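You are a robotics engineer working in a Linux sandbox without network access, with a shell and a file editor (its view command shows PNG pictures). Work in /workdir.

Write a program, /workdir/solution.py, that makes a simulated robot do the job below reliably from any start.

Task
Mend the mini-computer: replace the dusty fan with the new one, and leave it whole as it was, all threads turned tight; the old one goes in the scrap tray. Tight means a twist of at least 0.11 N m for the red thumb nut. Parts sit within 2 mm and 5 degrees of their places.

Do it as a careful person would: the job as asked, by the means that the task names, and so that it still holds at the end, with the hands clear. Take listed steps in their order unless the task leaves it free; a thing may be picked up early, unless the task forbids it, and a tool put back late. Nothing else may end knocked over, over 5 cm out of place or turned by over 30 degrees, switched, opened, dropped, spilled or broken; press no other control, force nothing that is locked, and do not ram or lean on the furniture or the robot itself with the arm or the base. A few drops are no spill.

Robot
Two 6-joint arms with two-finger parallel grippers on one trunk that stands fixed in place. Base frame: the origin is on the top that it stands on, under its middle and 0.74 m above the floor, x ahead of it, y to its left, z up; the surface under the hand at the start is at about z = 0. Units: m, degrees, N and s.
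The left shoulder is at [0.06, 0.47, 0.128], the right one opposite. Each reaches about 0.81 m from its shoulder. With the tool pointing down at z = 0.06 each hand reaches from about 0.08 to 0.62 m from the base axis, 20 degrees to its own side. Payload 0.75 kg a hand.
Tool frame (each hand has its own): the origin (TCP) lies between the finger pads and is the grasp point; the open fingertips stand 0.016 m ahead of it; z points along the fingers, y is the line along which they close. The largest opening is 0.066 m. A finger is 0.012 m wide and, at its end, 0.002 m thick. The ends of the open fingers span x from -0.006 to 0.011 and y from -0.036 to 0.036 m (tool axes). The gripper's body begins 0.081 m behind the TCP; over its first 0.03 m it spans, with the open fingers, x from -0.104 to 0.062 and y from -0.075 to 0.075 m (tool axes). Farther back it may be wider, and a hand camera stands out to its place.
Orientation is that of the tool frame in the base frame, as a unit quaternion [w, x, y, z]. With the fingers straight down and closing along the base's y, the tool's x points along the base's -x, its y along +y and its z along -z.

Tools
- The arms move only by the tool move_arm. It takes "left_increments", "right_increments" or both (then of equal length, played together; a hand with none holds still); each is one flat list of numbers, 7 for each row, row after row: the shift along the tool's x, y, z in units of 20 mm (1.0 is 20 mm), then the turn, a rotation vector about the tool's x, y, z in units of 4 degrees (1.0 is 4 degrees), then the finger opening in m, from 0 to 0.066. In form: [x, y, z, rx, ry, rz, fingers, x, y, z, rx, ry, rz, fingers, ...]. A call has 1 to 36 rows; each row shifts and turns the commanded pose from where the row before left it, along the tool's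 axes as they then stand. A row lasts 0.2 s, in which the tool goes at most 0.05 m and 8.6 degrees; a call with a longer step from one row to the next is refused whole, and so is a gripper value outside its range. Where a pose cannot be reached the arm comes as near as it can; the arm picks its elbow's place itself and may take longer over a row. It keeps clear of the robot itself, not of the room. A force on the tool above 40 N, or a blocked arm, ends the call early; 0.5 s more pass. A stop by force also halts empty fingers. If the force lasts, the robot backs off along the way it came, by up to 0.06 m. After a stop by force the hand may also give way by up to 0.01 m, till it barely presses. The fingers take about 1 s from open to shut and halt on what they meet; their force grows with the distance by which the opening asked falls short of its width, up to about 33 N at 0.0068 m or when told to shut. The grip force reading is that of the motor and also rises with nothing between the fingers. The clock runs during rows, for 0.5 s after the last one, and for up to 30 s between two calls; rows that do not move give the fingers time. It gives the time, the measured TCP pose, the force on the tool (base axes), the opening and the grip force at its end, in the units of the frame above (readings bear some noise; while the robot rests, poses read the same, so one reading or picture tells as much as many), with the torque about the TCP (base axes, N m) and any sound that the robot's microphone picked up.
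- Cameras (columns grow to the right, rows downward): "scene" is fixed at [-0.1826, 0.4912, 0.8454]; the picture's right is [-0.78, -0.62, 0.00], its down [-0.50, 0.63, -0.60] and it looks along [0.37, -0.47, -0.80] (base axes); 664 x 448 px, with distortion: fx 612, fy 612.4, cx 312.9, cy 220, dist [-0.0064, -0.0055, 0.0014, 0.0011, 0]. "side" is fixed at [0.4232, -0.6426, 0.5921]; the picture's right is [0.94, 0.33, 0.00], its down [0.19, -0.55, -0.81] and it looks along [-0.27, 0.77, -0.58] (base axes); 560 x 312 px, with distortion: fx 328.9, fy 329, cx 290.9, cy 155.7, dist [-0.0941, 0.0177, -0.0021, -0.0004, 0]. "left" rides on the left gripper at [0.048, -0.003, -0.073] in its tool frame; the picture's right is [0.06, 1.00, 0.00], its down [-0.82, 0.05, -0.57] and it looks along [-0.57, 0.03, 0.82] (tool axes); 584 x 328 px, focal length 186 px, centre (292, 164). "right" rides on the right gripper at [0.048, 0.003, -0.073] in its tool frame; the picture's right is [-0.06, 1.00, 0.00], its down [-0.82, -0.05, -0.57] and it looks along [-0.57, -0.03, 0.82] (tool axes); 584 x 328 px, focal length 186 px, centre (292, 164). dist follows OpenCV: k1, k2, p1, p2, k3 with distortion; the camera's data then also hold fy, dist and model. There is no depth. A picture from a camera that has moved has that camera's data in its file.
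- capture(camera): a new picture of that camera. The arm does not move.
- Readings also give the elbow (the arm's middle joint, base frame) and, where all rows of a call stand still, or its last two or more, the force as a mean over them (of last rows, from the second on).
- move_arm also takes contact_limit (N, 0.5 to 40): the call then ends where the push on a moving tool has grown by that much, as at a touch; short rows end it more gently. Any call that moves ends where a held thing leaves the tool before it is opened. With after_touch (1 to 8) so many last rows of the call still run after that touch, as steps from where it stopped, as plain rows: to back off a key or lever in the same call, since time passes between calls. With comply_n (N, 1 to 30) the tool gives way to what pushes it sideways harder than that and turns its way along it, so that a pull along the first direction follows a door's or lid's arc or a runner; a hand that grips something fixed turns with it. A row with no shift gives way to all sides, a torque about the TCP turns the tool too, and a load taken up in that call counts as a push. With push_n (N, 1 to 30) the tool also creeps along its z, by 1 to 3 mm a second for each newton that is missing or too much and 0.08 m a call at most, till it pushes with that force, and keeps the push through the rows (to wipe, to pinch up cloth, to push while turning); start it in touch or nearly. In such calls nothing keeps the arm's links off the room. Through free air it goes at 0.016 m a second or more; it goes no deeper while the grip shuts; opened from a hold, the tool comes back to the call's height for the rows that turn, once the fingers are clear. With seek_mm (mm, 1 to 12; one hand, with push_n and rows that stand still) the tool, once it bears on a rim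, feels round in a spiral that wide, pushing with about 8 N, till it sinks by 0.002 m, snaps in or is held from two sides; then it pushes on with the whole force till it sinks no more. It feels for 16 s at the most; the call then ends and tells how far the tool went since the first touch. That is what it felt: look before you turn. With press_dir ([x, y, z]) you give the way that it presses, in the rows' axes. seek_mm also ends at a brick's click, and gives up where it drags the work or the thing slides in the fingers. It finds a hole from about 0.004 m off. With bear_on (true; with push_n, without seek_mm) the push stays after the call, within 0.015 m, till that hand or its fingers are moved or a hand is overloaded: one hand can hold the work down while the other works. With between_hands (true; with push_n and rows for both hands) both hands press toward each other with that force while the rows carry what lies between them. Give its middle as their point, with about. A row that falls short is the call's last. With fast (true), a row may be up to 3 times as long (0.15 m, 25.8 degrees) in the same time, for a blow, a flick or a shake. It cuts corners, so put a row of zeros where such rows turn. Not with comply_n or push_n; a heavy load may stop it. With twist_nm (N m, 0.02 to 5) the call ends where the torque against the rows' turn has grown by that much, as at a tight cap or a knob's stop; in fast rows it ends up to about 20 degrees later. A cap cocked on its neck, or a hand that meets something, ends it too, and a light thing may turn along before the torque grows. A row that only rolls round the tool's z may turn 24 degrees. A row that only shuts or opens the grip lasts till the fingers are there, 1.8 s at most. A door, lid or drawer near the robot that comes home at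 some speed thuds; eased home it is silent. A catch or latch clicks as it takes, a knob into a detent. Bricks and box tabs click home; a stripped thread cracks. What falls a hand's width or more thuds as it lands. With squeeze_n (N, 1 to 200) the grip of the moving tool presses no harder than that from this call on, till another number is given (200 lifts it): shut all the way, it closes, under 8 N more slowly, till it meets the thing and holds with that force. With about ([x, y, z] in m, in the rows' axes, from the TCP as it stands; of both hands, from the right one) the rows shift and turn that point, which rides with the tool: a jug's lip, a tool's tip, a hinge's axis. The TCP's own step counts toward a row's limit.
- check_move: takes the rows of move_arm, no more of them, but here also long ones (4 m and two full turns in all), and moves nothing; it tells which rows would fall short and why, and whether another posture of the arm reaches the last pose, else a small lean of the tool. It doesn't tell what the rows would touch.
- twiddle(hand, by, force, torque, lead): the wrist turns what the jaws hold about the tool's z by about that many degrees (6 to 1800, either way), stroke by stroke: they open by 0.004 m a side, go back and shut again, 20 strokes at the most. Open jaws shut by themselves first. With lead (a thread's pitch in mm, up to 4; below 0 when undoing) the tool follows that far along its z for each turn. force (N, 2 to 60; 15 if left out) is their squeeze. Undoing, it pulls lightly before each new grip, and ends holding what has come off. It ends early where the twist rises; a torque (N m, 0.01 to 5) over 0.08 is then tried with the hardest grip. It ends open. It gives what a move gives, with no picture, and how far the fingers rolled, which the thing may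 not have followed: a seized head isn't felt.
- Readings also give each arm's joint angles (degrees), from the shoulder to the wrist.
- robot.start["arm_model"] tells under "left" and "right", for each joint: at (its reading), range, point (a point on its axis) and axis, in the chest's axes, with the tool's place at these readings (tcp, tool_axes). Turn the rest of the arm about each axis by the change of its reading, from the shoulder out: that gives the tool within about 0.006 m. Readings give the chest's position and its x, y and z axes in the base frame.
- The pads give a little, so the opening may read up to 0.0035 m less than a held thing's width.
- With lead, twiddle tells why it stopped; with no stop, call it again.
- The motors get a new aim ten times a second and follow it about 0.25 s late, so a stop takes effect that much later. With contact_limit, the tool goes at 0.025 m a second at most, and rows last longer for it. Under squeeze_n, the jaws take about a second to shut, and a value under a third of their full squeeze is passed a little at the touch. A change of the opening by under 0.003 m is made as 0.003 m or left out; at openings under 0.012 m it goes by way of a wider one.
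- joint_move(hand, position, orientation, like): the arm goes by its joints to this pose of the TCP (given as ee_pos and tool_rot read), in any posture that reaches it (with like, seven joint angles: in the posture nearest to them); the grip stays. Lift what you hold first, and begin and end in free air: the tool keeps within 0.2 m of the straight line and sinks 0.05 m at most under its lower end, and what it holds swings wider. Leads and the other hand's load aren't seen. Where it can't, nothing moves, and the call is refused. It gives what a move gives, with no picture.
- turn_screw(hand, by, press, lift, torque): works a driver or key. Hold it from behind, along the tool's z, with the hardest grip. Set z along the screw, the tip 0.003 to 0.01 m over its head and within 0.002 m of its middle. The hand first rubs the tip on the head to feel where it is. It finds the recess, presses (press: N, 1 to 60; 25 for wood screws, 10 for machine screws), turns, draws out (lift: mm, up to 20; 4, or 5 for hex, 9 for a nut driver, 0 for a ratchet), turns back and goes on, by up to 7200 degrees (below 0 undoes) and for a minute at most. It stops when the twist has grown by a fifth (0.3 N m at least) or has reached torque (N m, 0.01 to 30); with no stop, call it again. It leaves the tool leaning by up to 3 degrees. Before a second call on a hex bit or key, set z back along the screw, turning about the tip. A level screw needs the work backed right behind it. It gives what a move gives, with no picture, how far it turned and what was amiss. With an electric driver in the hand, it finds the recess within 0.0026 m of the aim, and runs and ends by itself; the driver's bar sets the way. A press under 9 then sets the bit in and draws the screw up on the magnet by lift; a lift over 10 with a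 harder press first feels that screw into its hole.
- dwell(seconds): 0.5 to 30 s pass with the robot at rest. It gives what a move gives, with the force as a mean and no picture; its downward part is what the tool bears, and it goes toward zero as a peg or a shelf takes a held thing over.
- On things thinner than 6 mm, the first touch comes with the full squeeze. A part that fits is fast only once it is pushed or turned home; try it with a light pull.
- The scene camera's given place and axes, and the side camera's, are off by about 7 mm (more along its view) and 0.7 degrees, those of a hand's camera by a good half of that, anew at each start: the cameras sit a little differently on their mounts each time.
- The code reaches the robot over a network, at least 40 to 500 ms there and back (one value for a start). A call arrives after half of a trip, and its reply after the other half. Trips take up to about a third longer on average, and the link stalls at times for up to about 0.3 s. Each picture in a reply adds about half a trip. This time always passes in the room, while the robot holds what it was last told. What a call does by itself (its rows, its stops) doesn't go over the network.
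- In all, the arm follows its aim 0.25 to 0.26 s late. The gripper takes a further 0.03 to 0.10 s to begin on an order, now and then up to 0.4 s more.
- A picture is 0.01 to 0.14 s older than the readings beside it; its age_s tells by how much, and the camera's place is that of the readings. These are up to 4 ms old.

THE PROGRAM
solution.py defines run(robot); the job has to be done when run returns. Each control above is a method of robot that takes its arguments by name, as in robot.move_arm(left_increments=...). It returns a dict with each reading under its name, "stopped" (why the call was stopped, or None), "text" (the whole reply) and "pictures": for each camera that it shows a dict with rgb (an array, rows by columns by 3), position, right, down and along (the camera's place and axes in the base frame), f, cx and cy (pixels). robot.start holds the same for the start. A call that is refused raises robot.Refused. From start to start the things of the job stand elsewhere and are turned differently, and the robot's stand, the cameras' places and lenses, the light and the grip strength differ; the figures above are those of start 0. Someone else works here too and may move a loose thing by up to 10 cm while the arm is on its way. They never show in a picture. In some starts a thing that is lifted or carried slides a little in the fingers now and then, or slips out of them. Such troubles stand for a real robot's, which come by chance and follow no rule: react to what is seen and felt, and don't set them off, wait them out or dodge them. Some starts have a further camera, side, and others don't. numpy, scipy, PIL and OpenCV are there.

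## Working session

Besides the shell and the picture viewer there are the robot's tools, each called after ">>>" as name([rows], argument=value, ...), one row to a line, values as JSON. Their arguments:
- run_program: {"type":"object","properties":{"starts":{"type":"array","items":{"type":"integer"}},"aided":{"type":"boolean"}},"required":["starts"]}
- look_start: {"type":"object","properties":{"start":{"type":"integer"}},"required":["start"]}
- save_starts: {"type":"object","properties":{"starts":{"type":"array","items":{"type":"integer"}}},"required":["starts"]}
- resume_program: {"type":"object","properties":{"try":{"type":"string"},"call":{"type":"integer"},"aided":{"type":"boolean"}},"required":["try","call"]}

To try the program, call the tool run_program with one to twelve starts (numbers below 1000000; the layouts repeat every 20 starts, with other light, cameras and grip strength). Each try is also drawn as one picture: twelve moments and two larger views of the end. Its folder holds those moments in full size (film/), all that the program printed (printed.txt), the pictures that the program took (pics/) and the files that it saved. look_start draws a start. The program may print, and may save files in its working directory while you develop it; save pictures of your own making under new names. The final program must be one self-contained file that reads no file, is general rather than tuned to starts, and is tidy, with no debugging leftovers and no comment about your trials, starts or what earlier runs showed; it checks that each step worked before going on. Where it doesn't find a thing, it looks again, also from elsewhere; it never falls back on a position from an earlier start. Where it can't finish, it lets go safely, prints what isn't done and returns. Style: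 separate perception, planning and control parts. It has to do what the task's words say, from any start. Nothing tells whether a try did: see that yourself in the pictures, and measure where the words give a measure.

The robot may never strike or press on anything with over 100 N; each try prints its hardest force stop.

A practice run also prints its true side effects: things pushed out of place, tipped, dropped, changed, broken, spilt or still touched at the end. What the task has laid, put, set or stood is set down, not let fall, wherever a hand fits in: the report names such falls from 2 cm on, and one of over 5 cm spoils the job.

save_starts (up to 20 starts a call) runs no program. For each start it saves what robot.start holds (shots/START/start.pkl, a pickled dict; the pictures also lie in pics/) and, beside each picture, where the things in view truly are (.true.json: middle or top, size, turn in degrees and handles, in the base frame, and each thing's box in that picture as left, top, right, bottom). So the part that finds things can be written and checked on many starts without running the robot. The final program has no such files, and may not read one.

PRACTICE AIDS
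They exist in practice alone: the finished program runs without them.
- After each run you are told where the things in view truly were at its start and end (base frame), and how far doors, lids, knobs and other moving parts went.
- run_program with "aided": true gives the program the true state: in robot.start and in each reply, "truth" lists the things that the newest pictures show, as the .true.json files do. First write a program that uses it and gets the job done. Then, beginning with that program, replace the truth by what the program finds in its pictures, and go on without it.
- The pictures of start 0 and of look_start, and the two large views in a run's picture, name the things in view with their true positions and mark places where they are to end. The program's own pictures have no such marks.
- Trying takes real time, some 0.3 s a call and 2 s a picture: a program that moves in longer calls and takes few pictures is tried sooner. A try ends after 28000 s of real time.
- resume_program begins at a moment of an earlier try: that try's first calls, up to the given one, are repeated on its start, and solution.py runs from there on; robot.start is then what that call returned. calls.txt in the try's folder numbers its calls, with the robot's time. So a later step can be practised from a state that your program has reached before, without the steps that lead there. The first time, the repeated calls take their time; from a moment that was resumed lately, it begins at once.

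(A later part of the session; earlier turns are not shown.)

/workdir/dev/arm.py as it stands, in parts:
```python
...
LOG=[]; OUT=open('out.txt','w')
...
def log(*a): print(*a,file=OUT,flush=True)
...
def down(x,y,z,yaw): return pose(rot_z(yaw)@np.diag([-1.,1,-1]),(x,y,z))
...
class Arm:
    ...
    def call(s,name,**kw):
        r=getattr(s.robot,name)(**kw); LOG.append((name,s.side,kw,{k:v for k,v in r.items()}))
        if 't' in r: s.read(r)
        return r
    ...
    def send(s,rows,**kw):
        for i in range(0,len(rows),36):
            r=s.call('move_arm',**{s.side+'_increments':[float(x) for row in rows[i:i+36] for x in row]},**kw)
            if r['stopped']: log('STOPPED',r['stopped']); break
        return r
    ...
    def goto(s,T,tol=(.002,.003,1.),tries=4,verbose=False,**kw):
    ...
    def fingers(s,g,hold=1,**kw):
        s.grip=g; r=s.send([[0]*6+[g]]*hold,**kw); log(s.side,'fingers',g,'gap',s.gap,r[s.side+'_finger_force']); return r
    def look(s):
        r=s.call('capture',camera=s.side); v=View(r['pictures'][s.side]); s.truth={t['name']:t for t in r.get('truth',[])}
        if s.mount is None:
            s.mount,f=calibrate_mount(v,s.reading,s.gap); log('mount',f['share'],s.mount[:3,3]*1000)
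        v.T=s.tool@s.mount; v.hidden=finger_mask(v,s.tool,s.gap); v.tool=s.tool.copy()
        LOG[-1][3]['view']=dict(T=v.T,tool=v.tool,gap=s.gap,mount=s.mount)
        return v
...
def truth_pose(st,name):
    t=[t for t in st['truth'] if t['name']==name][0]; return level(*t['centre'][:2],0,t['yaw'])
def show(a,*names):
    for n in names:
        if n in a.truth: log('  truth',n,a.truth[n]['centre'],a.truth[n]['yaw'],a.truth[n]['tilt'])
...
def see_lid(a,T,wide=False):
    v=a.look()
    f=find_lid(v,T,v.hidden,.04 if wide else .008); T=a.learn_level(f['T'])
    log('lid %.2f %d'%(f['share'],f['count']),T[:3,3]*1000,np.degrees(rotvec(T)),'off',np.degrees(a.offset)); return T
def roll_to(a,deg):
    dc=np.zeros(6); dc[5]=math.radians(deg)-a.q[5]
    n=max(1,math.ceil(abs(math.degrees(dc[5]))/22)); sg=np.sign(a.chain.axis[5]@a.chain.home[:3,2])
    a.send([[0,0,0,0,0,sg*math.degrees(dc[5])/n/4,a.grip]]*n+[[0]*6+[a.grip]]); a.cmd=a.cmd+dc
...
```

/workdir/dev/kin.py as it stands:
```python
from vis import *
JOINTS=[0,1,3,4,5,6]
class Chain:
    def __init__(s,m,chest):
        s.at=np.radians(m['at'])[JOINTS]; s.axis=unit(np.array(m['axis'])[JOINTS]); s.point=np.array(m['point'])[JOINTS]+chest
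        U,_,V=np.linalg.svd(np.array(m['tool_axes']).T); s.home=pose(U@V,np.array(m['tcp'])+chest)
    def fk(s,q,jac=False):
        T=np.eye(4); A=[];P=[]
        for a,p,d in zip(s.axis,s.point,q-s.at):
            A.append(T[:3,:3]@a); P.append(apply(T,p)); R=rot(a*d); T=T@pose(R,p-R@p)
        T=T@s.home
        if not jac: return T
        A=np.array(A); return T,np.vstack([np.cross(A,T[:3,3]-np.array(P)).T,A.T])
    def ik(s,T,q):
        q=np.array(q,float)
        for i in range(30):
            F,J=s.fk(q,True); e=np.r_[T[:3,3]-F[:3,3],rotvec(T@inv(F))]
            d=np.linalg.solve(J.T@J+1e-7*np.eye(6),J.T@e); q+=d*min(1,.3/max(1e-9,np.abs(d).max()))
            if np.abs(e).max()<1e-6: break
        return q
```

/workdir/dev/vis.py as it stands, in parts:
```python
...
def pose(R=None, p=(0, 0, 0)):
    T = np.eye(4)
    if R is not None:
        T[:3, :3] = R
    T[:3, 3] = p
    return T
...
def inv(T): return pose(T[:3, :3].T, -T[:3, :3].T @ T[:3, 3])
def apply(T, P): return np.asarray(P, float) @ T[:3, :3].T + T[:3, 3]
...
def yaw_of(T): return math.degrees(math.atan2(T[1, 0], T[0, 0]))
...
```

```bash
cd /workdir; ls; ls dev runs; cat dev/build.sh; cat dev/vis.py
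```

```text
dev
pics
runs
shots
solution.py
start0
dev:
arm.py
build.sh
e1.py
e2.py
e3.py
e4.py
e5.py
ex_lib.py
fing.pkl
kin.pkl
kin.py
mont.py
t1.py
t2.py
t3.py
t4.py
t5.py
t6.py
t6b.py
t7.py
vis.py

runs:
002_start0
003_start0
003_start1
003_start3
003_start7
003_start8
004_start0
004_start8
005_start0
006_start0
007_start0
007_start1
007_start8
008_start0
008_start8
cat vis.py <(tail -n +2 kin.py) arm.py $1 > ../solution.py
import math
import cv2
import numpy as np
from scipy.spatial.transform import Rotation

def pose(R=None, p=(0, 0, 0)):
    T = np.eye(4)
    if R is not None:
        T[:3, :3] = R
    T[:3, 3] = p
    return T
def rot(v): return cv2.Rodrigues(np.asarray(v, float))[0]
def rotvec(R): return Rotation.from_matrix(R[:3, :3]).as_rotvec()
def rot_z(deg): return rot([0, 0, math.radians(deg)])
def level(x, y, z, yaw): return pose(rot_z(yaw), (x, y, z))
def inv(T): return pose(T[:3, :3].T, -T[:3, :3].T @ T[:3, 3])
def apply(T, P): return np.asarray(P, float) @ T[:3, :3].T + T[:3, 3]
def unit(v): return v / np.maximum(np.linalg.norm(v, axis=-1, keepdims=True), 1e-12)
def yaw_of(T): return math.degrees(math.atan2(T[1, 0], T[0, 0]))
def q2R(q): return Rotation.from_quat([q[1], q[2], q[3], q[0]]).as_matrix()

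class View:
    def __init__(s, pic):
        s.rgb = np.asarray(pic['rgb'])
        s.f = np.array([pic['f'], pic.get('fy', pic['f'])], float)
        s.c = np.array([pic['cx'], pic['cy']], float) - 0.5
        s.dist = np.array(pic.get('dist', np.zeros(5)), float)
        U, _, Vt = np.linalg.svd(np.array([pic['right'], pic['down'], pic['along']], float).T)
        s.T = pose(U @ Vt, pic['position'])
        s.img = s.rgb.astype(np.float32)
    def project_cam(s, X):
        z = np.maximum(X[..., 2], 1e-3)
        x, y = X[..., 0] / z, X[..., 1] / z
        if s.dist.any():
            k1, k2, p1, p2, k3 = s.dist
            r2 = np.minimum(x * x + y * y, 2.0)
            k = 1 + r2 * (k1 + r2 * (k2 + r2 * k3))
            x, y = x * k + 2 * p1 * x * y + p2 * (r2 + 2 * x * x), y * k + p1 * (r2 + 2 * y * y) + 2 * p2 * x * y
        return np.stack([x, y], -1) * s.f + s.c
    def project(s, P): return s.project_cam(apply(inv(s.T), P))
    def sample(s, uv):
        return cv2.remap(s.img, uv[..., 0].astype(np.float32), uv[..., 1].astype(np.float32), cv2.INTER_LINEAR, borderMode=cv2.BORDER_REPLICATE)
    def inside(s, uv, m=2):
        h, w = s.rgb.shape[:2]
        return (uv[..., 0] > m) & (uv[..., 1] > m) & (uv[..., 0] < w - 1 - m) & (uv[..., 1] < h - 1 - m)

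LUMA = np.array([0.3, 0.55, 0.15])
def find_edges(view, uv, n, colour, reach):
    s = np.arange(-reach - 1, reach + 1.01, 0.5)
    t = np.stack([-n[:, 1], n[:, 0]], 1)
    line = uv[:, None] + s[None, :, None] * n[:, None]
    prof = sum(view.sample(line + k * t[:, None]) for k in (-0.7, 0, 0.7)) / 3
    prof = np.einsum('nmc,nc->nm', prof, colour)
    g = prof[:, 2:] - prof[:, :-2]
    g = (g[:, :-2] + 2 * g[:, 1:-1] + g[:, 2:]) / 4
    s = s[2:-2]
    peak = (g[:, 1:-1] >= g[:, :-2]) & (g[:, 1:-1] > g[:, 2:])
    score = np.where(peak, g[:, 1:-1], 0) * np.exp(-0.5 * (s[1:-1] / reach) ** 2)
    k = score.argmax(1) + 1
    i = np.arange(len(uv))
    a, b, c = g[i, k - 1], g[i, k], g[i, k + 1]
    off = s[k] + 0.25 * np.clip((a - c) / np.minimum(a - 2 * b + c, -1e-6), -1, 1)
    return off, np.where(score.max(1) > 0, b, 0)

class Edges:
    """points, tangents, side toward which colour rises, colour weights, weight, stretch"""
    def __init__(s):
        s.P = np.zeros((0, 3)); s.D = np.zeros((0, 3)); s.S = np.zeros((0, 3)); s.C = np.zeros((0, 3)); s.G = np.zeros((0, 3)); s.id = np.zeros(0, int)
    def add(s, P, D, S, colour, tag=0, G=(0, 0, 0)):
        P = np.atleast_2d(P); b = lambda a: np.broadcast_to(np.asarray(a, float), P.shape)
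        s.P = np.vstack([s.P, P]); s.D = np.vstack([s.D, b(D)]); s.S = np.vstack([s.S, b(S)]); s.C = np.vstack([s.C, b(colour)]); s.G = np.vstack([s.G, b(G)])
        s.id = np.r_[s.id, np.full(len(P), tag)]
        return s
    def line(s, a, b, side, colour, n, tag=0, G=(0, 0, 0)):
        a, b = np.array(a, float), np.array(b, float)
        return s.add(a + (np.arange(n)[:, None] + 0.5) / n * (b - a), unit(b - a), side, colour, tag, G)
    def circle(s, c, r, colour, n, tag=0):
        a = np.arange(n) * 2 * np.pi / n
        o = np.stack([np.cos(a), np.sin(a), 0 * a], 1)
        return s.add(np.array(c) + r * o, np.cross([0, 0, 1], o), o, colour, tag)
    def pick(s, m):
        e = Edges()
        for k in 'P D S C G id'.split(): setattr(e, k, getattr(s, k)[m])
        return e

def measure(view, E, T, reach, stretch=0.0, hidden=None, floor=6):
    X = apply(T, E.P + stretch * E.G); R = T[:3, :3]
    uv = view.project(X)
    t = unit(view.project(X + 1e-4 * E.D @ R.T) - uv)
    n = np.stack([-t[:, 1], t[:, 0]], 1)
    n *= np.where(((view.project(X + 1e-4 * E.S @ R.T) - uv) * n).sum(1) < 0, -1, 1)[:, None]
    seen = view.inside(uv)
    if hidden is not None:
        i = np.clip(np.round(uv).astype(int), 0, np.array(hidden.shape[::-1]) - 1)
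        seen &= ~hidden[i[:, 1], i[:, 0]]
    off, g = find_edges(view, uv, n, E.C, reach)
    return uv + off[:, None] * n, n, seen, seen & (g > floor), g

def fit_edges(view, E, T0, sig_p, sig_r, reaches=(6, 3, 2, 1.5), hidden=None, sig_s=1e-6, pivot=None, start=None, floor=6, noise=0.5):
    c = T0[:3, 3] if pivot is None else np.asarray(pivot)
    W = np.diag(1 / np.r_[np.broadcast_to(sig_p, 3), np.radians(np.broadcast_to(sig_r, 3)), sig_s] ** 2)
    def moved(x):
        R = rot(x[3:6]); return pose(R, c + x[:3] - R @ c) @ T0
    x = np.zeros(7)
    if start is not None:
        D = start @ inv(T0); x[3:6] = rotvec(D); x[:3] = apply(D, c) - c
    for reach in reaches:
        q, n, seen, ok, g = measure(view, E, moved(x), reach, x[6], hidden, floor)
        for it in range(5):
            T = moved(x); X = apply(T, E.P + x[6] * E.G); uv = view.project(X)
            r = ((q - uv) * n).sum(1)
            A = np.stack([((view.project(X + d) - uv) * n).sum(1) for d in np.eye(3) * 1e-5], 1) * 1e5
            J = np.c_[A, np.cross(X - c - x[:3], A), (A * (E.G @ T[:3, :3].T)).sum(1)]
            scale = max(0.4, reach * 0.5 / (1 + it))
            w = ok / (1 + (r / scale) ** 2) ** 2 / noise ** 2
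            H = (J * w[:, None]).T @ J + W
            x = x + np.linalg.solve(H, J.T @ (w * r) - W @ x)
    good = ok & (np.abs(r) < 0.8)
    return dict(T=moved(x), stretch=x[6], share=good.sum() / max(1, seen.sum()), count=int(good.sum()), rms=float(np.sqrt(np.mean(r[good] ** 2))) if good.any() else 9, cov=np.linalg.inv(H), q=q, n=n, good=good, seen=seen, r=r, x=x)

def draw(view, E, T, im=None, sc=3, col=(0, 255, 0), good=None, stretch=0):
    if im is None: im = cv2.resize(view.rgb[..., ::-1], None, fx=sc, fy=sc, interpolation=cv2.INTER_CUBIC)
    uv = (view.project(apply(T, E.P + stretch * E.G)) + .5) * sc - .5
    for i, u in enumerate(uv):
        if np.abs(u).max() < 5000: cv2.circle(im, tuple(np.round(u * 8).astype(int)), 8, col if good is None or good[i] else (255, 0, 255), -1, cv2.LINE_AA, 3)
    return im

def gradient_score(view, E, T, shifts, blur, hidden=None, cap=25):
    """mean oriented edge strength of the model for each world shift"""
    X = apply(T, E.P); R = T[:3, :3]; uv = view.project(X)
    t = unit(view.project(X + 1e-4 * E.D @ R.T) - uv)
    n = np.stack([-t[:, 1], t[:, 0]], 1)
    n *= np.where(((view.project(X + 1e-4 * E.S @ R.T) - uv) * n).sum(1) < 0, -1, 1)[:, None]
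    img = cv2.GaussianBlur(view.img, (0, 0), blur * 0.6)
    out = []
    for k in range(0, len(shifts), 20000):
        u = view.project(X[None] + shifts[k:k + 20000, None]).astype(np.float32)
        get = lambda w: cv2.remap(img, w[..., 0], w[..., 1], cv2.INTER_LINEAR, borderMode=cv2.BORDER_REPLICATE)
        d = (n * blur).astype(np.float32)
        g = np.einsum('snc,nc->sn', get(u + d) - get(u - d), E.C)
        out.append((np.tanh(g / cap) * view.inside(u)).mean(1))
    return np.concatenate(out)
def grid(*axes): return np.stack(np.meshgrid(*axes, indexing='ij'), -1).reshape(-1, len(axes))

FINGER_LINES = np.array([[3.7, 0, 15.0, -3.6, -0.3, 15.3], [-2.27, -0.29, 11.9, -23.98, -6.25, -48.31], [8.91, -2.33, 13.87, 17.81, -22.26, -31.13],
    [10.4, -6.35, -44.11, 17.42, -7.1, -51.52], [18.33, -7.57, -56.48, 7.88, -7.57, -56.47], [19.53, -4.48, -39.9, 26.9, -10.45, -47.28]]).reshape(6, 2, 3) / 1000 + [-.0003, 0, .0009]
def finger_edges(gap):
    E = Edges()
    sides = [(0, 0, 1), (-1, 0, 0), (1, 0, 0), (-1, 0, 0), (0, 0, 1), (1, 0, 0)]
    for sg in (1, -1):
        for k, (l, sd, n) in enumerate(zip(FINGER_LINES, sides, (6, 30, 30, 12, 12, 10))):
            l = (l - [0, gap / 2, 0]) * [1, sg, 1]
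            E.line(l[0], l[1], sd, LUMA, n, k, G=(0, -sg / 2, 0))
    return E
def finger_mask(view, tool, gap, grow=2):
    m = np.zeros(view.rgb.shape[:2], np.uint8)
    for sg in (1, -1):
        P = np.array([[-26.5, -7, -55], [-3.5, 0, 15.5], [5.5, 0, 15.3], [8.6, -1.7, 15.3], [17.8, -22.3, -31.1], [19.5, -4.5, -39.9], [26.9, -10.5, -47.3]]) / 1000 + [-.0003, 0, .0009]
        uv = view.project(apply(tool, (P - [0, gap / 2, 0]) * [1, sg, 1]))
        far = uv[6] + unit(uv[6] - uv[5]) * 600
        low = uv[0] + unit(uv[0] - uv[1]) * 200
        for poly in ([low, uv[0], uv[1], uv[2], uv[3], uv[4], [uv[4][0], 600]], [uv[5], far, [far[0], 600], [uv[5][0], 600]]):
            cv2.fillPoly(m, [np.round(poly).astype(np.int32)], 1)
    return cv2.dilate(m, np.ones((2 * grow + 1,) * 2, np.uint8)) > 0
def calibrate_mount(view, tool_read, gap):
    E = finger_edges(gap); T = view.T
    view.T = np.eye(4); T0 = inv(T) @ tool_read
    sh = grid(np.arange(-9, 9.1, 1.2), np.arange(-11, 11.1, 1.2), np.arange(-16, 16.1, 1.6)) / 1000
    sc = gradient_score(view, E.pick(slice(None, None, 2)), T0, sh, 3)
    f = fit_edges(view, E, T0, .005, .35, reaches=(6, 4, 3, 2, 2), pivot=[0, 0, 0], start=pose(None, sh[sc.argmax()]) @ T0, sig_s=3e-4)
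    view.T = T
    return inv(f['T']), f

def behind_box(eye, P, lo, hi):
    d = P - eye
    d = np.where(np.abs(d) < 1e-9, 1e-9, d)
    a, b = (np.array(lo) - eye) / d, (np.array(hi) - eye) / d
    t0, t1 = np.minimum(a, b).max(1), np.maximum(a, b).min(1)
    return (t0 < t1) & (t0 < 0.995) & (t1 > 0)
WARM = np.array([1, 0, -0.5])
def lid_edges():
    E = Edges(); z = .05
    for sg in (1, -1):
        E.line((.065 * sg, -.053, z), (.065 * sg, .053, z), (-sg, 0, 0), WARM, 24, 0)
        E.line((-.06, .058 * sg, z), (.06, .058 * sg, z), (0, -sg, 0), WARM, 26, 0)
        for x in -.052 + .005 * np.arange(13):
            for e in (1, -1):
                E.line((x + e * .001, .029 * sg, z), (x + e * .001, .049 * sg, z), (e, 0, 0), LUMA, 3, 1)
                E.add((x, (.039 + e * .011) * sg, z), (1, 0, 0), (0, e * sg, 0), LUMA, 2)
    return E
LID = lid_edges()
def lid_visible(view, T):
    eye = apply(inv(T), view.T[:3, 3])
    return LID.pick(~behind_box(eye, LID.P, (-.058, -.023, .05), (.014, .023, .065)) & ~behind_box(eye, LID.P, (.029, -.011, .05), (.051, .011, .067)))
def find_lid(view, T0, hidden, span=.04):
    E = lid_visible(view, T0); O = E.pick(E.id == 0)
    a = np.arange(-span, span + 1e-6, .004); sh = grid(a, a, [-.016, -.008, 0, .008, .016])
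    sc = gradient_score(view, O, T0, sh, 4); best = None
    for k in range(4):
        i = sc.argmax(); sc[np.linalg.norm(sh - sh[i], axis=1) < .011] = -9
        T = pose(None, sh[i]) @ T0; piv = apply(T, (0, 0, .05))
        f = fit_edges(view, O, T, .015, 4, reaches=(8, 6, 4), hidden=hidden, pivot=piv)
        for dx in (0, -.0025, .0025):
            g = fit_edges(view, lid_visible(view, f['T']), T, .015, 4, reaches=(3, 2, 2, 1.5), hidden=hidden, pivot=piv, start=f['T'] @ pose(None, (dx, 0, 0)))
            if best is None or g['count'] > best['count']: best = g
        if best['share'] > .9: break
    return best
```

```bash
cd /workdir; cat dev/kin.py dev/arm.py dev/e4.py dev/e5.py
```

```text
from vis import *
JOINTS=[0,1,3,4,5,6]
class Chain:
    def __init__(s,m,chest):
        s.at=np.radians(m['at'])[JOINTS]; s.axis=unit(np.array(m['axis'])[JOINTS]); s.point=np.array(m['point'])[JOINTS]+chest
        U,_,V=np.linalg.svd(np.array(m['tool_axes']).T); s.home=pose(U@V,np.array(m['tcp'])+chest)
    def fk(s,q,jac=False):
        T=np.eye(4); A=[];P=[]
        for a,p,d in zip(s.axis,s.point,q-s.at):
            A.append(T[:3,:3]@a); P.append(apply(T,p)); R=rot(a*d); T=T@pose(R,p-R@p)
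        T=T@s.home
        if not jac: return T
        A=np.array(A); return T,np.vstack([np.cross(A,T[:3,3]-np.array(P)).T,A.T])
    def ik(s,T,q):
        q=np.array(q,float)
        for i in range(30):
            F,J=s.fk(q,True); e=np.r_[T[:3,3]-F[:3,3],rotvec(T@inv(F))]
            d=np.linalg.solve(J.T@J+1e-7*np.eye(6),J.T@e); q+=d*min(1,.3/max(1e-9,np.abs(d).max()))
            if np.abs(e).max()<1e-6: break
        return q
import pickle
LOG=[]; OUT=open('out.txt','w')
np.set_printoptions(precision=2, suppress=True, linewidth=220)
def log(*a): print(*a,file=OUT,flush=True)
OPEN=0.066
def down(x,y,z,yaw): return pose(rot_z(yaw)@np.diag([-1.,1,-1]),(x,y,z))
def d6(A,B): return np.r_[(A-B)[:3,3]*1000,np.degrees(rotvec(A@inv(B)))]
class Arm:
    PLAY=np.radians([0.15,1.6,0.45,0.06,0.06,0.06]); BOOST=np.radians([.04,.2,.1,.06,.06,.1])
    def __init__(s,robot,side):
        s.robot,s.side=robot,side; st=robot.start
        s.chain=Chain(st['arm_model'][side],np.array(st['chest position'])) if 'arm_model' in st else None
        s.offset=np.zeros(6); s.cov=np.diag(np.radians([1.3,.6,.6,3,1.5,2.7])**2)
        s.read(st); s.cmd=s.q.copy(); s.up=s.PLAY/2; s.dn=s.PLAY/2; s.grip=OPEN; s.mount=None; s.calls=0
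    def read(s,r):
        s.reply=r; s.reading=pose(q2R(r[s.side+'_tool_rot']),r[s.side+'_ee_pos'])
        s.q=s.chain.ik(s.reading,np.radians(r[s.side+'_joint angles'])[JOINTS]); s.gap=r[s.side+'_finger_gap']; s.force=np.array(r[s.side+'_contact_force'])
        s.tool=s.chain.fk(s.q+s.offset)
    def call(s,name,**kw):
        r=getattr(s.robot,name)(**kw); LOG.append((name,s.side,kw,{k:v for k,v in r.items()}))
        if 't' in r: s.read(r)
        return r
    def solve(s,T,roll=None):
        d=T[:3,3]-s.chain.point[0]; sg=s.chain.axis[0][2]
        q=np.radians([sg*math.degrees(math.atan2(d[1],d[0])),20,75,0,85,0])
        F=s.chain.fk(q); q[5]=rotvec(inv(F)@T)[2]*np.sign(s.chain.axis[5]@s.chain.home[:3,2])
        q=s.chain.ik(T,q)
        return q-s.offset
    def rows(s,c0,c1,grip,step):
        A,B=s.chain.fk(c0),s.chain.fk(c1)
        n=max(1,math.ceil(np.linalg.norm((A-B)[:3,3])/step),math.ceil(np.degrees(np.abs(c1-c0)[[0,5]].sum())/7),math.ceil(np.degrees(np.linalg.norm(rotvec(inv(A)@B)))/7))
        out=[]; P=A
        for i in range(1,n+1):
            T=s.chain.fk(c0+(c1-c0)*i/n); T[:3,3]=A[:3,3]+(B-A)[:3,3]*i/n
            D=inv(P)@T; P=T
            out.append([*(D[:3,3]/.02),*(np.degrees(rotvec(D))/4),grip])
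        return out
    def send(s,rows,**kw):
        for i in range(0,len(rows),36):
            r=s.call('move_arm',**{s.side+'_increments':[float(x) for row in rows[i:i+36] for x in row]},**kw)
            if r['stopped']: log('STOPPED',r['stopped']); break
        return r
    def drive(s,dc,step=.025,hold=2,**kw):
        q0=s.q.copy()
        r=s.send(s.rows(s.cmd,s.cmd+dc,s.grip,step)+[[0]*6+[s.grip]]*hold,**kw)
        s.cmd=s.cmd+dc; moved=s.q-q0; slack=dc-moved
        s.up=np.clip(s.up-slack,0,None); s.dn=np.clip(s.dn+slack,0,None)
        thr=np.radians(.12)
        fw=(moved>thr)&(dc>0); bw=(moved<-thr)&(dc<0)
        s.up[fw]=0; s.dn[bw]=0; s.dn[fw]=s.PLAY[fw]; s.up[bw]=s.PLAY[bw]
        s.up=np.minimum(s.up,s.PLAY); s.dn=np.minimum(s.dn,s.PLAY)
        return r
    def nudge(s,d,boost=0,**kw):
        tol=np.radians(.015)
        return s.drive(np.where(d>tol,d+s.up+boost,np.where(d<-tol,d-s.dn-boost,0)),**kw)
    def correction(s,d,tol):
        J=s.chain.fk(s.q+s.offset,True)[1]/np.array([tol[0],tol[0],tol[1],*np.radians([tol[2]]*3)])[:,None]
        e=J@d
        for use in ([3,4,5],[0,3,4,5],[2,3,4,5],[0,2,3,4,5]):
            x=np.linalg.lstsq(J[:,use],e,rcond=None)[0]
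            if np.linalg.norm(e-J[:,use]@x)<.7:
                d=np.zeros(6); d[use]=x; break
        return d
    def goto(s,T,tol=(.002,.003,1.),tries=4,verbose=False,**kw):
        goal=s.solve(T); boost=np.zeros(6)
        for i in range(tries):
            e=d6(T,s.tool)
            if np.hypot(*e[:2])<tol[0]*1000 and abs(e[2])<tol[1]*1000 and np.linalg.norm(e[3:])<tol[2]: break
            d=s.correction(goal-s.q,tol); q0=s.q.copy(); c0=s.cmd.copy()
            r=s.nudge(d,boost,**kw)
            stuck=(np.abs(d)>np.radians(.03))&((s.q-q0)*np.sign(d)<.3*np.abs(d))
            boost=np.where(stuck,boost+s.BOOST,0)
            if verbose: log('   want',np.degrees(d),'dc',np.degrees(s.cmd-c0),'got',np.degrees(s.q-q0),'err',d6(T,s.tool))
            if r['stopped']: break
        log(s.side,'goto',T[:3,3]*1000,'n',i,'err',d6(T,s.tool),'t',s.reply['t'])
    def fingers(s,g,hold=1,**kw):
        s.grip=g; r=s.send([[0]*6+[g]]*hold,**kw); log(s.side,'fingers',g,'gap',s.gap,r[s.side+'_finger_force']); return r
    def look(s):
        r=s.call('capture',camera=s.side); v=View(r['pictures'][s.side]); s.truth={t['name']:t for t in r.get('truth',[])}
        if s.mount is None:
            s.mount,f=calibrate_mount(v,s.reading,s.gap); log('mount',f['share'],s.mount[:3,3]*1000)
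        v.T=s.tool@s.mount; v.hidden=finger_mask(v,s.tool,s.gap); v.tool=s.tool.copy()
        LOG[-1][3]['view']=dict(T=v.T,tool=v.tool,gap=s.gap,mount=s.mount)
        return v
    def learn_level(s,T):
        """T: pose, as seen, of a thing that truly stands level on the table"""
        F,J=s.chain.fk(s.q+s.offset,True); r=T[:3,3]-F[:3,3]
        H=np.vstack([J[2]+r[1]*J[3]-r[0]*J[4],J[3],J[4]])
        z=np.r_[-T[2,3],np.cross(T[:3,2],[0,0,1])[:2]]
        P=s.cov+np.eye(6)*np.radians(.05)**2; K=P@H.T@np.linalg.inv(H@P@H.T+np.diag([.0005,.002,.002])**2)
        s.offset=s.offset+K@z; s.cov=(np.eye(6)-K@H)@P; s.tool=s.chain.fk(s.q+s.offset)
        return s.tool@inv(F)@T
def truth_pose(st,name):
    t=[t for t in st['truth'] if t['name']==name][0]; return level(*t['centre'][:2],0,t['yaw'])
def show(a,*names):
    for n in names:
        if n in a.truth: log('  truth',n,a.truth[n]['centre'],a.truth[n]['yaw'],a.truth[n]['tilt'])
def brief(r): return ' | '.join(l for l in r['text'].split('\n') if not l.startswith(('left_','right_','chest')))
def see_lid(a,T,wide=False):
    v=a.look()
    f=find_lid(v,T,v.hidden,.04 if wide else .008); T=a.learn_level(f['T'])
    log('lid %.2f %d'%(f['share'],f['count']),T[:3,3]*1000,np.degrees(rotvec(T)),'off',np.degrees(a.offset)); return T
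def roll_to(a,deg):
    dc=np.zeros(6); dc[5]=math.radians(deg)-a.q[5]
    n=max(1,math.ceil(abs(math.degrees(dc[5]))/22)); sg=np.sign(a.chain.axis[5]@a.chain.home[:3,2])
    a.send([[0,0,0,0,0,sg*math.degrees(dc[5])/n/4,a.grip]]*n+[[0]*6+[a.grip]]); a.cmd=a.cmd+dc
def twiddle(a,**kw):
    q0=a.q.copy(); r=a.call('twiddle',hand=a.side,**kw); a.cmd=a.cmd+a.q-q0; a.grip=a.gap if a.gap>.022 else .016
    return r
def run(robot):
    try:
        L,R=Arm(robot,'left'),Arm(robot,'right')
        L.goto(down(.25,.40,.22,0),tries=1); a=R
        C=truth_pose(robot.start,'mini-computer'); yaw=yaw_of(C); nut=apply(C,(.04,0,0))
        a.goto(down(nut[0],nut[1],.16,0),tries=1); C=see_lid(a,C,True)
        for z in (.11,.09):
            a.goto(C@down(.04,0,z,-yaw),tol=(.001,.002,.7),tries=3); C=see_lid(a,C)
        a.fingers(.034,3)
        a.goto(C@down(.04,0,.07,-yaw),tol=(.0006,.0015,.7),tries=5,step=.008); C=see_lid(a,C)
        a.goto(C@down(.04,0,.07,-yaw),tol=(.0006,.0015,.7),tries=5,step=.008)
        by={-31:-360,-100:-240,-98:-170}[round(yaw)]
        for k in range(24):
            r=twiddle(a,by=by,lead=-1.0); log(brief(r),'gap',a.gap,'q6',np.degrees(a.q[5]).round(),'in lid',(inv(C)@a.tool)[:3,3]*1000)
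            if k%3==0 or a.gap<.022: C=see_lid(a,C); show(a,'red thumb nut')
            if a.gap<.022: break
            roll_to(a,70 if by<-200 else 100)
    finally: pickle.dump(LOG,open('log.pkl','wb'))
def path_rows(a,cs):
    out=[]; P=a.chain.fk(a.cmd)
    for c in cs:
        T=a.chain.fk(c); D=inv(P)@T; P=T
        out.append([*(D[:3,3]/.02),*(np.degrees(rotvec(D))/4),a.grip])
    a.cmd=cs[-1].copy(); return out
def run(robot):
    try:
        L,R=Arm(robot,'left'),Arm(robot,'right')
        L.goto(down(.25,.40,.22,0),tries=1); a=R
        a.goto(down(.22,.0,.14,72),tries=1); c0=a.cmd.copy(); rng=np.random.default_rng(0)
        A=np.radians([.2,0,.6,.4,.4,.4]); S=np.radians([0,1.5,0,0,0,0])
        for name,amp,per,n in (('none',0*A,1,6),('B',A,1,12),('C',A,2,20),('D',1.6*A,1,18),('E',A+S,2,20),('F',1.6*(A+S),1,18)):
            E=[];D=[]
            for k in range(7):
                c=c0+np.radians(rng.uniform(-1,1,6)*[.3,.0 if amp[1]==0 else .6,.6,.5,.5,.5])
                cs=[c+amp*(1-(i//per)*per/n)*(-1)**(i//per) for i in range(n)]+[c,c]
                a.send(path_rows(a,cs)); q=a.q.copy(); T=a.tool.copy(); E.append(np.r_[np.degrees(q-c),d6(a.chain.fk(q),a.chain.fk(c))[:3]])
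                a.send(path_rows(a,[c]*8)); D.append(d6(a.tool,T)[:3])
            log(name,'mean',np.mean(E,0),'sd',np.std(E,0),'drift',np.sqrt(np.mean(np.square(D),0)))
    finally: pickle.dump(LOG,open('log.pkl','wb'))
```

View /workdir/start0/pics/000_scene.png

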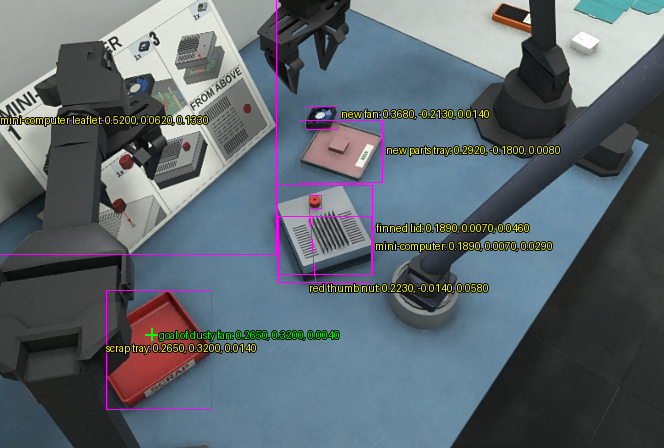

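```bash
cd /workdir; ls runs/007_start0 runs/007_start0/pics | head -40; cat runs/007_start0/out.txt | cut -c1-260 | head -40; cat shots/0/pics/000_scene.true.json | head -c 2500
```

```text
runs/007_start0:
calls.txt
film
film.png
log.pkl
out.txt
pics
printed.txt
solution.py

runs/007_start0/pics:
000_left.json
000_left.png
000_right.json
000_right.png
000_scene.json
000_scene.png
000_side.json
000_side.png
003_right.json
003_right.png
008_right.json
008_right.png
012_right.json
012_right.png
020_right.json
020_right.png
029_right.json
029_right.png
left goto [250. 400. 220.] n 0 err [-0.4  -0.2  -2.    0.46  0.46  0.11] t 2.8
right goto [223.29 -13.6  160.  ] n 0 err [-1.91 -0.4   0.1   0.11  0.11  0.11] t 5.0
mount 0.95 [ 47.84   3.19 -79.49]
lid 1.00 207 [199.67   4.72   0.36] [ -0.02   0.   -31.15] off [ 0.    0.37  0.07 -1.1  -2.52  0.02]
right goto [233.92 -15.95 110.36] n 2 err [ 0.08  0.21  1.4   0.15  0.05 -0.09] t 8.9
lid 1.00 176 [198.98   4.84   0.04] [  0.04  -0.04 -31.01] off [ 0.    0.38  0.08 -1.06 -2.48  0.01]
right goto [233.19 -15.81  90.06] n 2 err [-0.16  0.03  1.74  0.24 -0.2   0.24] t 11.4
lid 1.00 169 [199.02   5.    -0.06] [ -0.03   0.04 -31.04] off [ 0.    0.36  0.07 -1.09 -2.5  -0.  ]
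right fingers 0.034 gap 0.0339 0.0
right goto [233.34 -15.6   69.92] n 4 err [-0.1  -1.45  1.29 -0.32  0.26  0.23] t 19.3
lid 1.00 147 [198.89   4.66   0.08] [  0.03   0.08 -30.52] off [ 0.    0.38  0.08 -1.14 -2.48 -0.45]
right goto [233.44 -15.72  70.02] n 4 err [-0.17  0.19 -0.81  0.62 -0.02  0.07] t 25.3
t: 104.4 | fingers rolled: -259.0 | strokes: 4 | stopped: the grip shut on nothing gap 0.0131 q6 -128.0 in lid [51.1  -0.89 72.88]
lid 0.95 104 [199.71  -3.45  -0.  ] [ -0.06  -0.12 -34.74] off [ 0.    0.37  0.06 -1.07 -2.51 -1.45]
  truth red thumb nut [0.222, -0.024, 0.059] -118.0 0
{"time_s": 0.0, "things": [{"name": "mini-computer", "centre": [0.189, 0.007, 0.029], "size": [0.13, 0.116, 0.058], "yaw": -31.0, "tilt": 0, "foot_top_z": [0.0, 0.058], "box": [278, 216, 371, 282]}, {"name": "new fan", "centre": [0.368, -0.213, 0.014], "size": [0.05, 0.05, 0.012], "yaw": -68.0, "tilt": 18, "foot_top_z": [0.0, 0.029], "box": [305, 106, 337, 129]}, {"name": "finned lid", "centre": [0.189, 0.007, 0.046], "size": [0.13, 0.116, 0.037], "yaw": -31.0, "tilt": 0, "foot_top_z": [0.027, 0.064], "box": [277, 185, 372, 274]}, {"name": "red thumb nut", "centre": [0.223, -0.014, 0.058], "size": [0.02, 0.02, 0.016], "yaw": -31.0, "tilt": 0, "foot_top_z": [0.05, 0.066], "box": [309, 195, 321, 208]}, {"name": "scrap", "top": [0.265, 0.32, 0.004], "size": [0.134, 0.114], "yaw": -103.0}, {"name": "scrap tray", "centre": [0.265, 0.32, 0.014], "size": [0.14, 0.12, 0.028], "yaw": -103.0, "tilt": 0, "foot_top_z": [0.0, 0.028], "box": [106, 290, 211, 409]}, {"name": "mini-computer leaflet", "centre": [0.52, 0.062, 0.133], "size": [0.42, 0.193, 0.265], "yaw": -89.0, "tilt": 0, "foot_top_z": [0.0, 0.265], "box": [-16, -17, 276, 254]}, {"name": "new parts tray", "centre": [0.292, -0.18, 0.008], "size":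 [0.12, 0.12, 0.016], "yaw": -76.0, "tilt": 0, "foot_top_z": [0.0, 0.016], "box": [299, 120, 382, 182]}]}
```

```bash
cd /workdir/dev; cat > e6.py <<'EOF'
def roll_by(a,deg,grip=None,**kw):
    n=max(1,math.ceil(abs(deg)/22)); sg=np.sign(a.chain.axis[5]@a.chain.home[:3,2])
    r=a.send([[0,0,0,0,0,sg*deg/n/4,a.grip]]*n+[[0]*6+[a.grip]],**kw); a.cmd=a.cmd+np.radians([0,0,0,0,0,deg]); return r
def keep_roll(a,x,y,z):
    return down(x,y,z,yaw_of(a.tool@pose(np.diag([-1.,1,-1]))))
def goto_q6(a,p,**kw):
    sol=a.solve
    def solve(T,roll=None):
        return a.chain.ik(T,a.q+a.offset)-a.offset
    a.solve=solve; a.goto(keep_roll(a,*p),**kw); del a.solve
def run(robot):
    try:
        L,R=Arm(robot,'left'),Arm(robot,'right')
        L.goto(down(.25,.40,.22,0),tries=1); a=R
        C=truth_pose(robot.start,'mini-computer'); yaw=yaw_of(C); nut=apply(C,(.04,0,0))
        a.goto(down(nut[0],nut[1],.16,0),tries=1); C=see_lid(a,C,True)
        roll_to(a,160)
        goto_q6(a,apply(C,(.04,0,.11)),tol=(.001,.002,.7),tries=3); C=see_lid(a,C)
        a.fingers(.034,3)
        goto_q6(a,apply(C,(.04,0,.085)),tol=(.001,.002,.7),tries=3); C=see_lid(a,C)
        for k in range(8):
            goto_q6(a,apply(C,(.04,0,.069+.0006*k)),tol=(.0006,.0015,.7),tries=5,step=.008)
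            p0=(inv(C)@a.tool)[:3,3]*1000
            a.fingers(0,2,squeeze_n=15); p1=(inv(C)@a.tool)[:3,3]*1000
            r=roll_by(a,-320); p2=(inv(C)@a.tool)[:3,3]*1000
            log('stroke',k,p0,p1,p2,'gap',a.gap,'q6',np.degrees(a.q[5]).round(),r[a.side+'_moment'],r['t'])
            if k==7: break
            a.fingers(.034,2); roll_to(a,160); C=see_lid(a,C); show(a,'red thumb nut','mini-computer')
        C=see_lid(a,C); show(a,'red thumb nut','mini-computer')
        goto_q6(a,apply(C,(.04,0,.10)),tries=2,step=.008); C=see_lid(a,C); show(a,'red thumb nut','mini-computer')
        a.goto(down(.30,-.03,.10,0),tries=1); a.look()
        a.goto(down(.30,-.03,.035,0),tries=3); a.look()
        a.goto(down(.30,-.03,.019,0),tries=3,step=.005); a.fingers(.04,2); a.look(); show(a,'red thumb nut')
        a.goto(down(.30,-.03,.10,0),tries=1); a.fingers(.066,2)
        G=C@down(-.005,0,.11,180)
        a.goto(G,tries=2); C=see_lid(a,C)
        a.goto(C@down(-.005,0,.085,180),tries=3); C=see_lid(a,C)
        a.goto(C@down(-.005,0,.068,180),tol=(.001,.001,.7),tries=4,step=.006); C=see_lid(a,C)
        a.fingers(0,2,squeeze_n=25); a.look(); show(a,'finned lid','mini-computer')
        a.goto(C@down(-.005,0,.09,180),tries=3,step=.005); a.look(); show(a,'finned lid','mini-computer')
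        a.goto(C@down(-.005,0,.13,180),tries=2,step=.01); a.look(); show(a,'finned lid','mini-computer')
        a.call('capture',camera='side');a.call('capture',camera='scene')
        y=yaw_of(C)+180
        a.goto(down(.14,-.22,.13,y),tries=1); a.goto(down(.14,-.22,.06,y),tries=2); a.goto(down(.14,-.22,.04,y),tries=3,step=.005)
        a.fingers(.066,2); a.look(); show(a,'finned lid')
        a.goto(down(.14,-.22,.14,y),tries=1)
        for yy in (180,90,0):
            for z in (.14,.075):
                a.goto(C@down(-.01,0,z,yy),tries=2); a.look(); log(a.truth)
            a.goto(C@down(-.01,0,.14,yy),tries=1)
    finally: pickle.dump(LOG,open('log.pkl','wb'))
EOF
bash build.sh e6.py
```

```text
(no output)
```

>>> run_program(starts=[0], aided=true)

```text
start 0: the program ran to its end; ended at 195 s after 122 calls; force stops 0; side effects: none; picture: runs/009_start0/film.png
truly, at the start (base frame, m): mini-computer middle [0.189, 0.007, 0.029], turned -31.0 degrees; new fan middle [0.368, -0.213, 0.014], turned -68.0 degrees; finned lid middle [0.189, 0.007, 0.046], turned -31.0 degrees; red thumb nut middle [0.223, -0.014, 0.058], turned -31.0 degrees; scrap top [0.265, 0.32, 0.004], turned -103.0 degrees; scrap tray middle [0.265, 0.32, 0.014], turned -103.0 degrees; mini-computer leaflet middle [0.52, 0.062, 0.133], turned -89.0 degrees; new parts tray middle [0.292, -0.18, 0.008], turned -76.0 degrees
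truly, at the end (base frame, m): mini-computer middle [0.189, 0.004, 0.029], turned -33.0 degrees; new fan middle [0.368, -0.213, 0.014], turned -68.0 degrees; finned lid middle [0.135, -0.222, 0.019], turned -33.0 degrees; red thumb nut middle [0.29, -0.029, 0.008], turned 109.0 degrees; dusty fan middle [0.175, 0.013, 0.029], turned -33.0 degrees; scrap top [0.265, 0.32, 0.004], turned -103.0 degrees; scrap tray middle [0.265, 0.32, 0.014], turned -103.0 degrees; new parts tray middle [0.292, -0.18, 0.008], turned -76.0 degrees; mini-computer leaflet middle [0.52, 0.062, 0.133], turned -89.0 degrees
```

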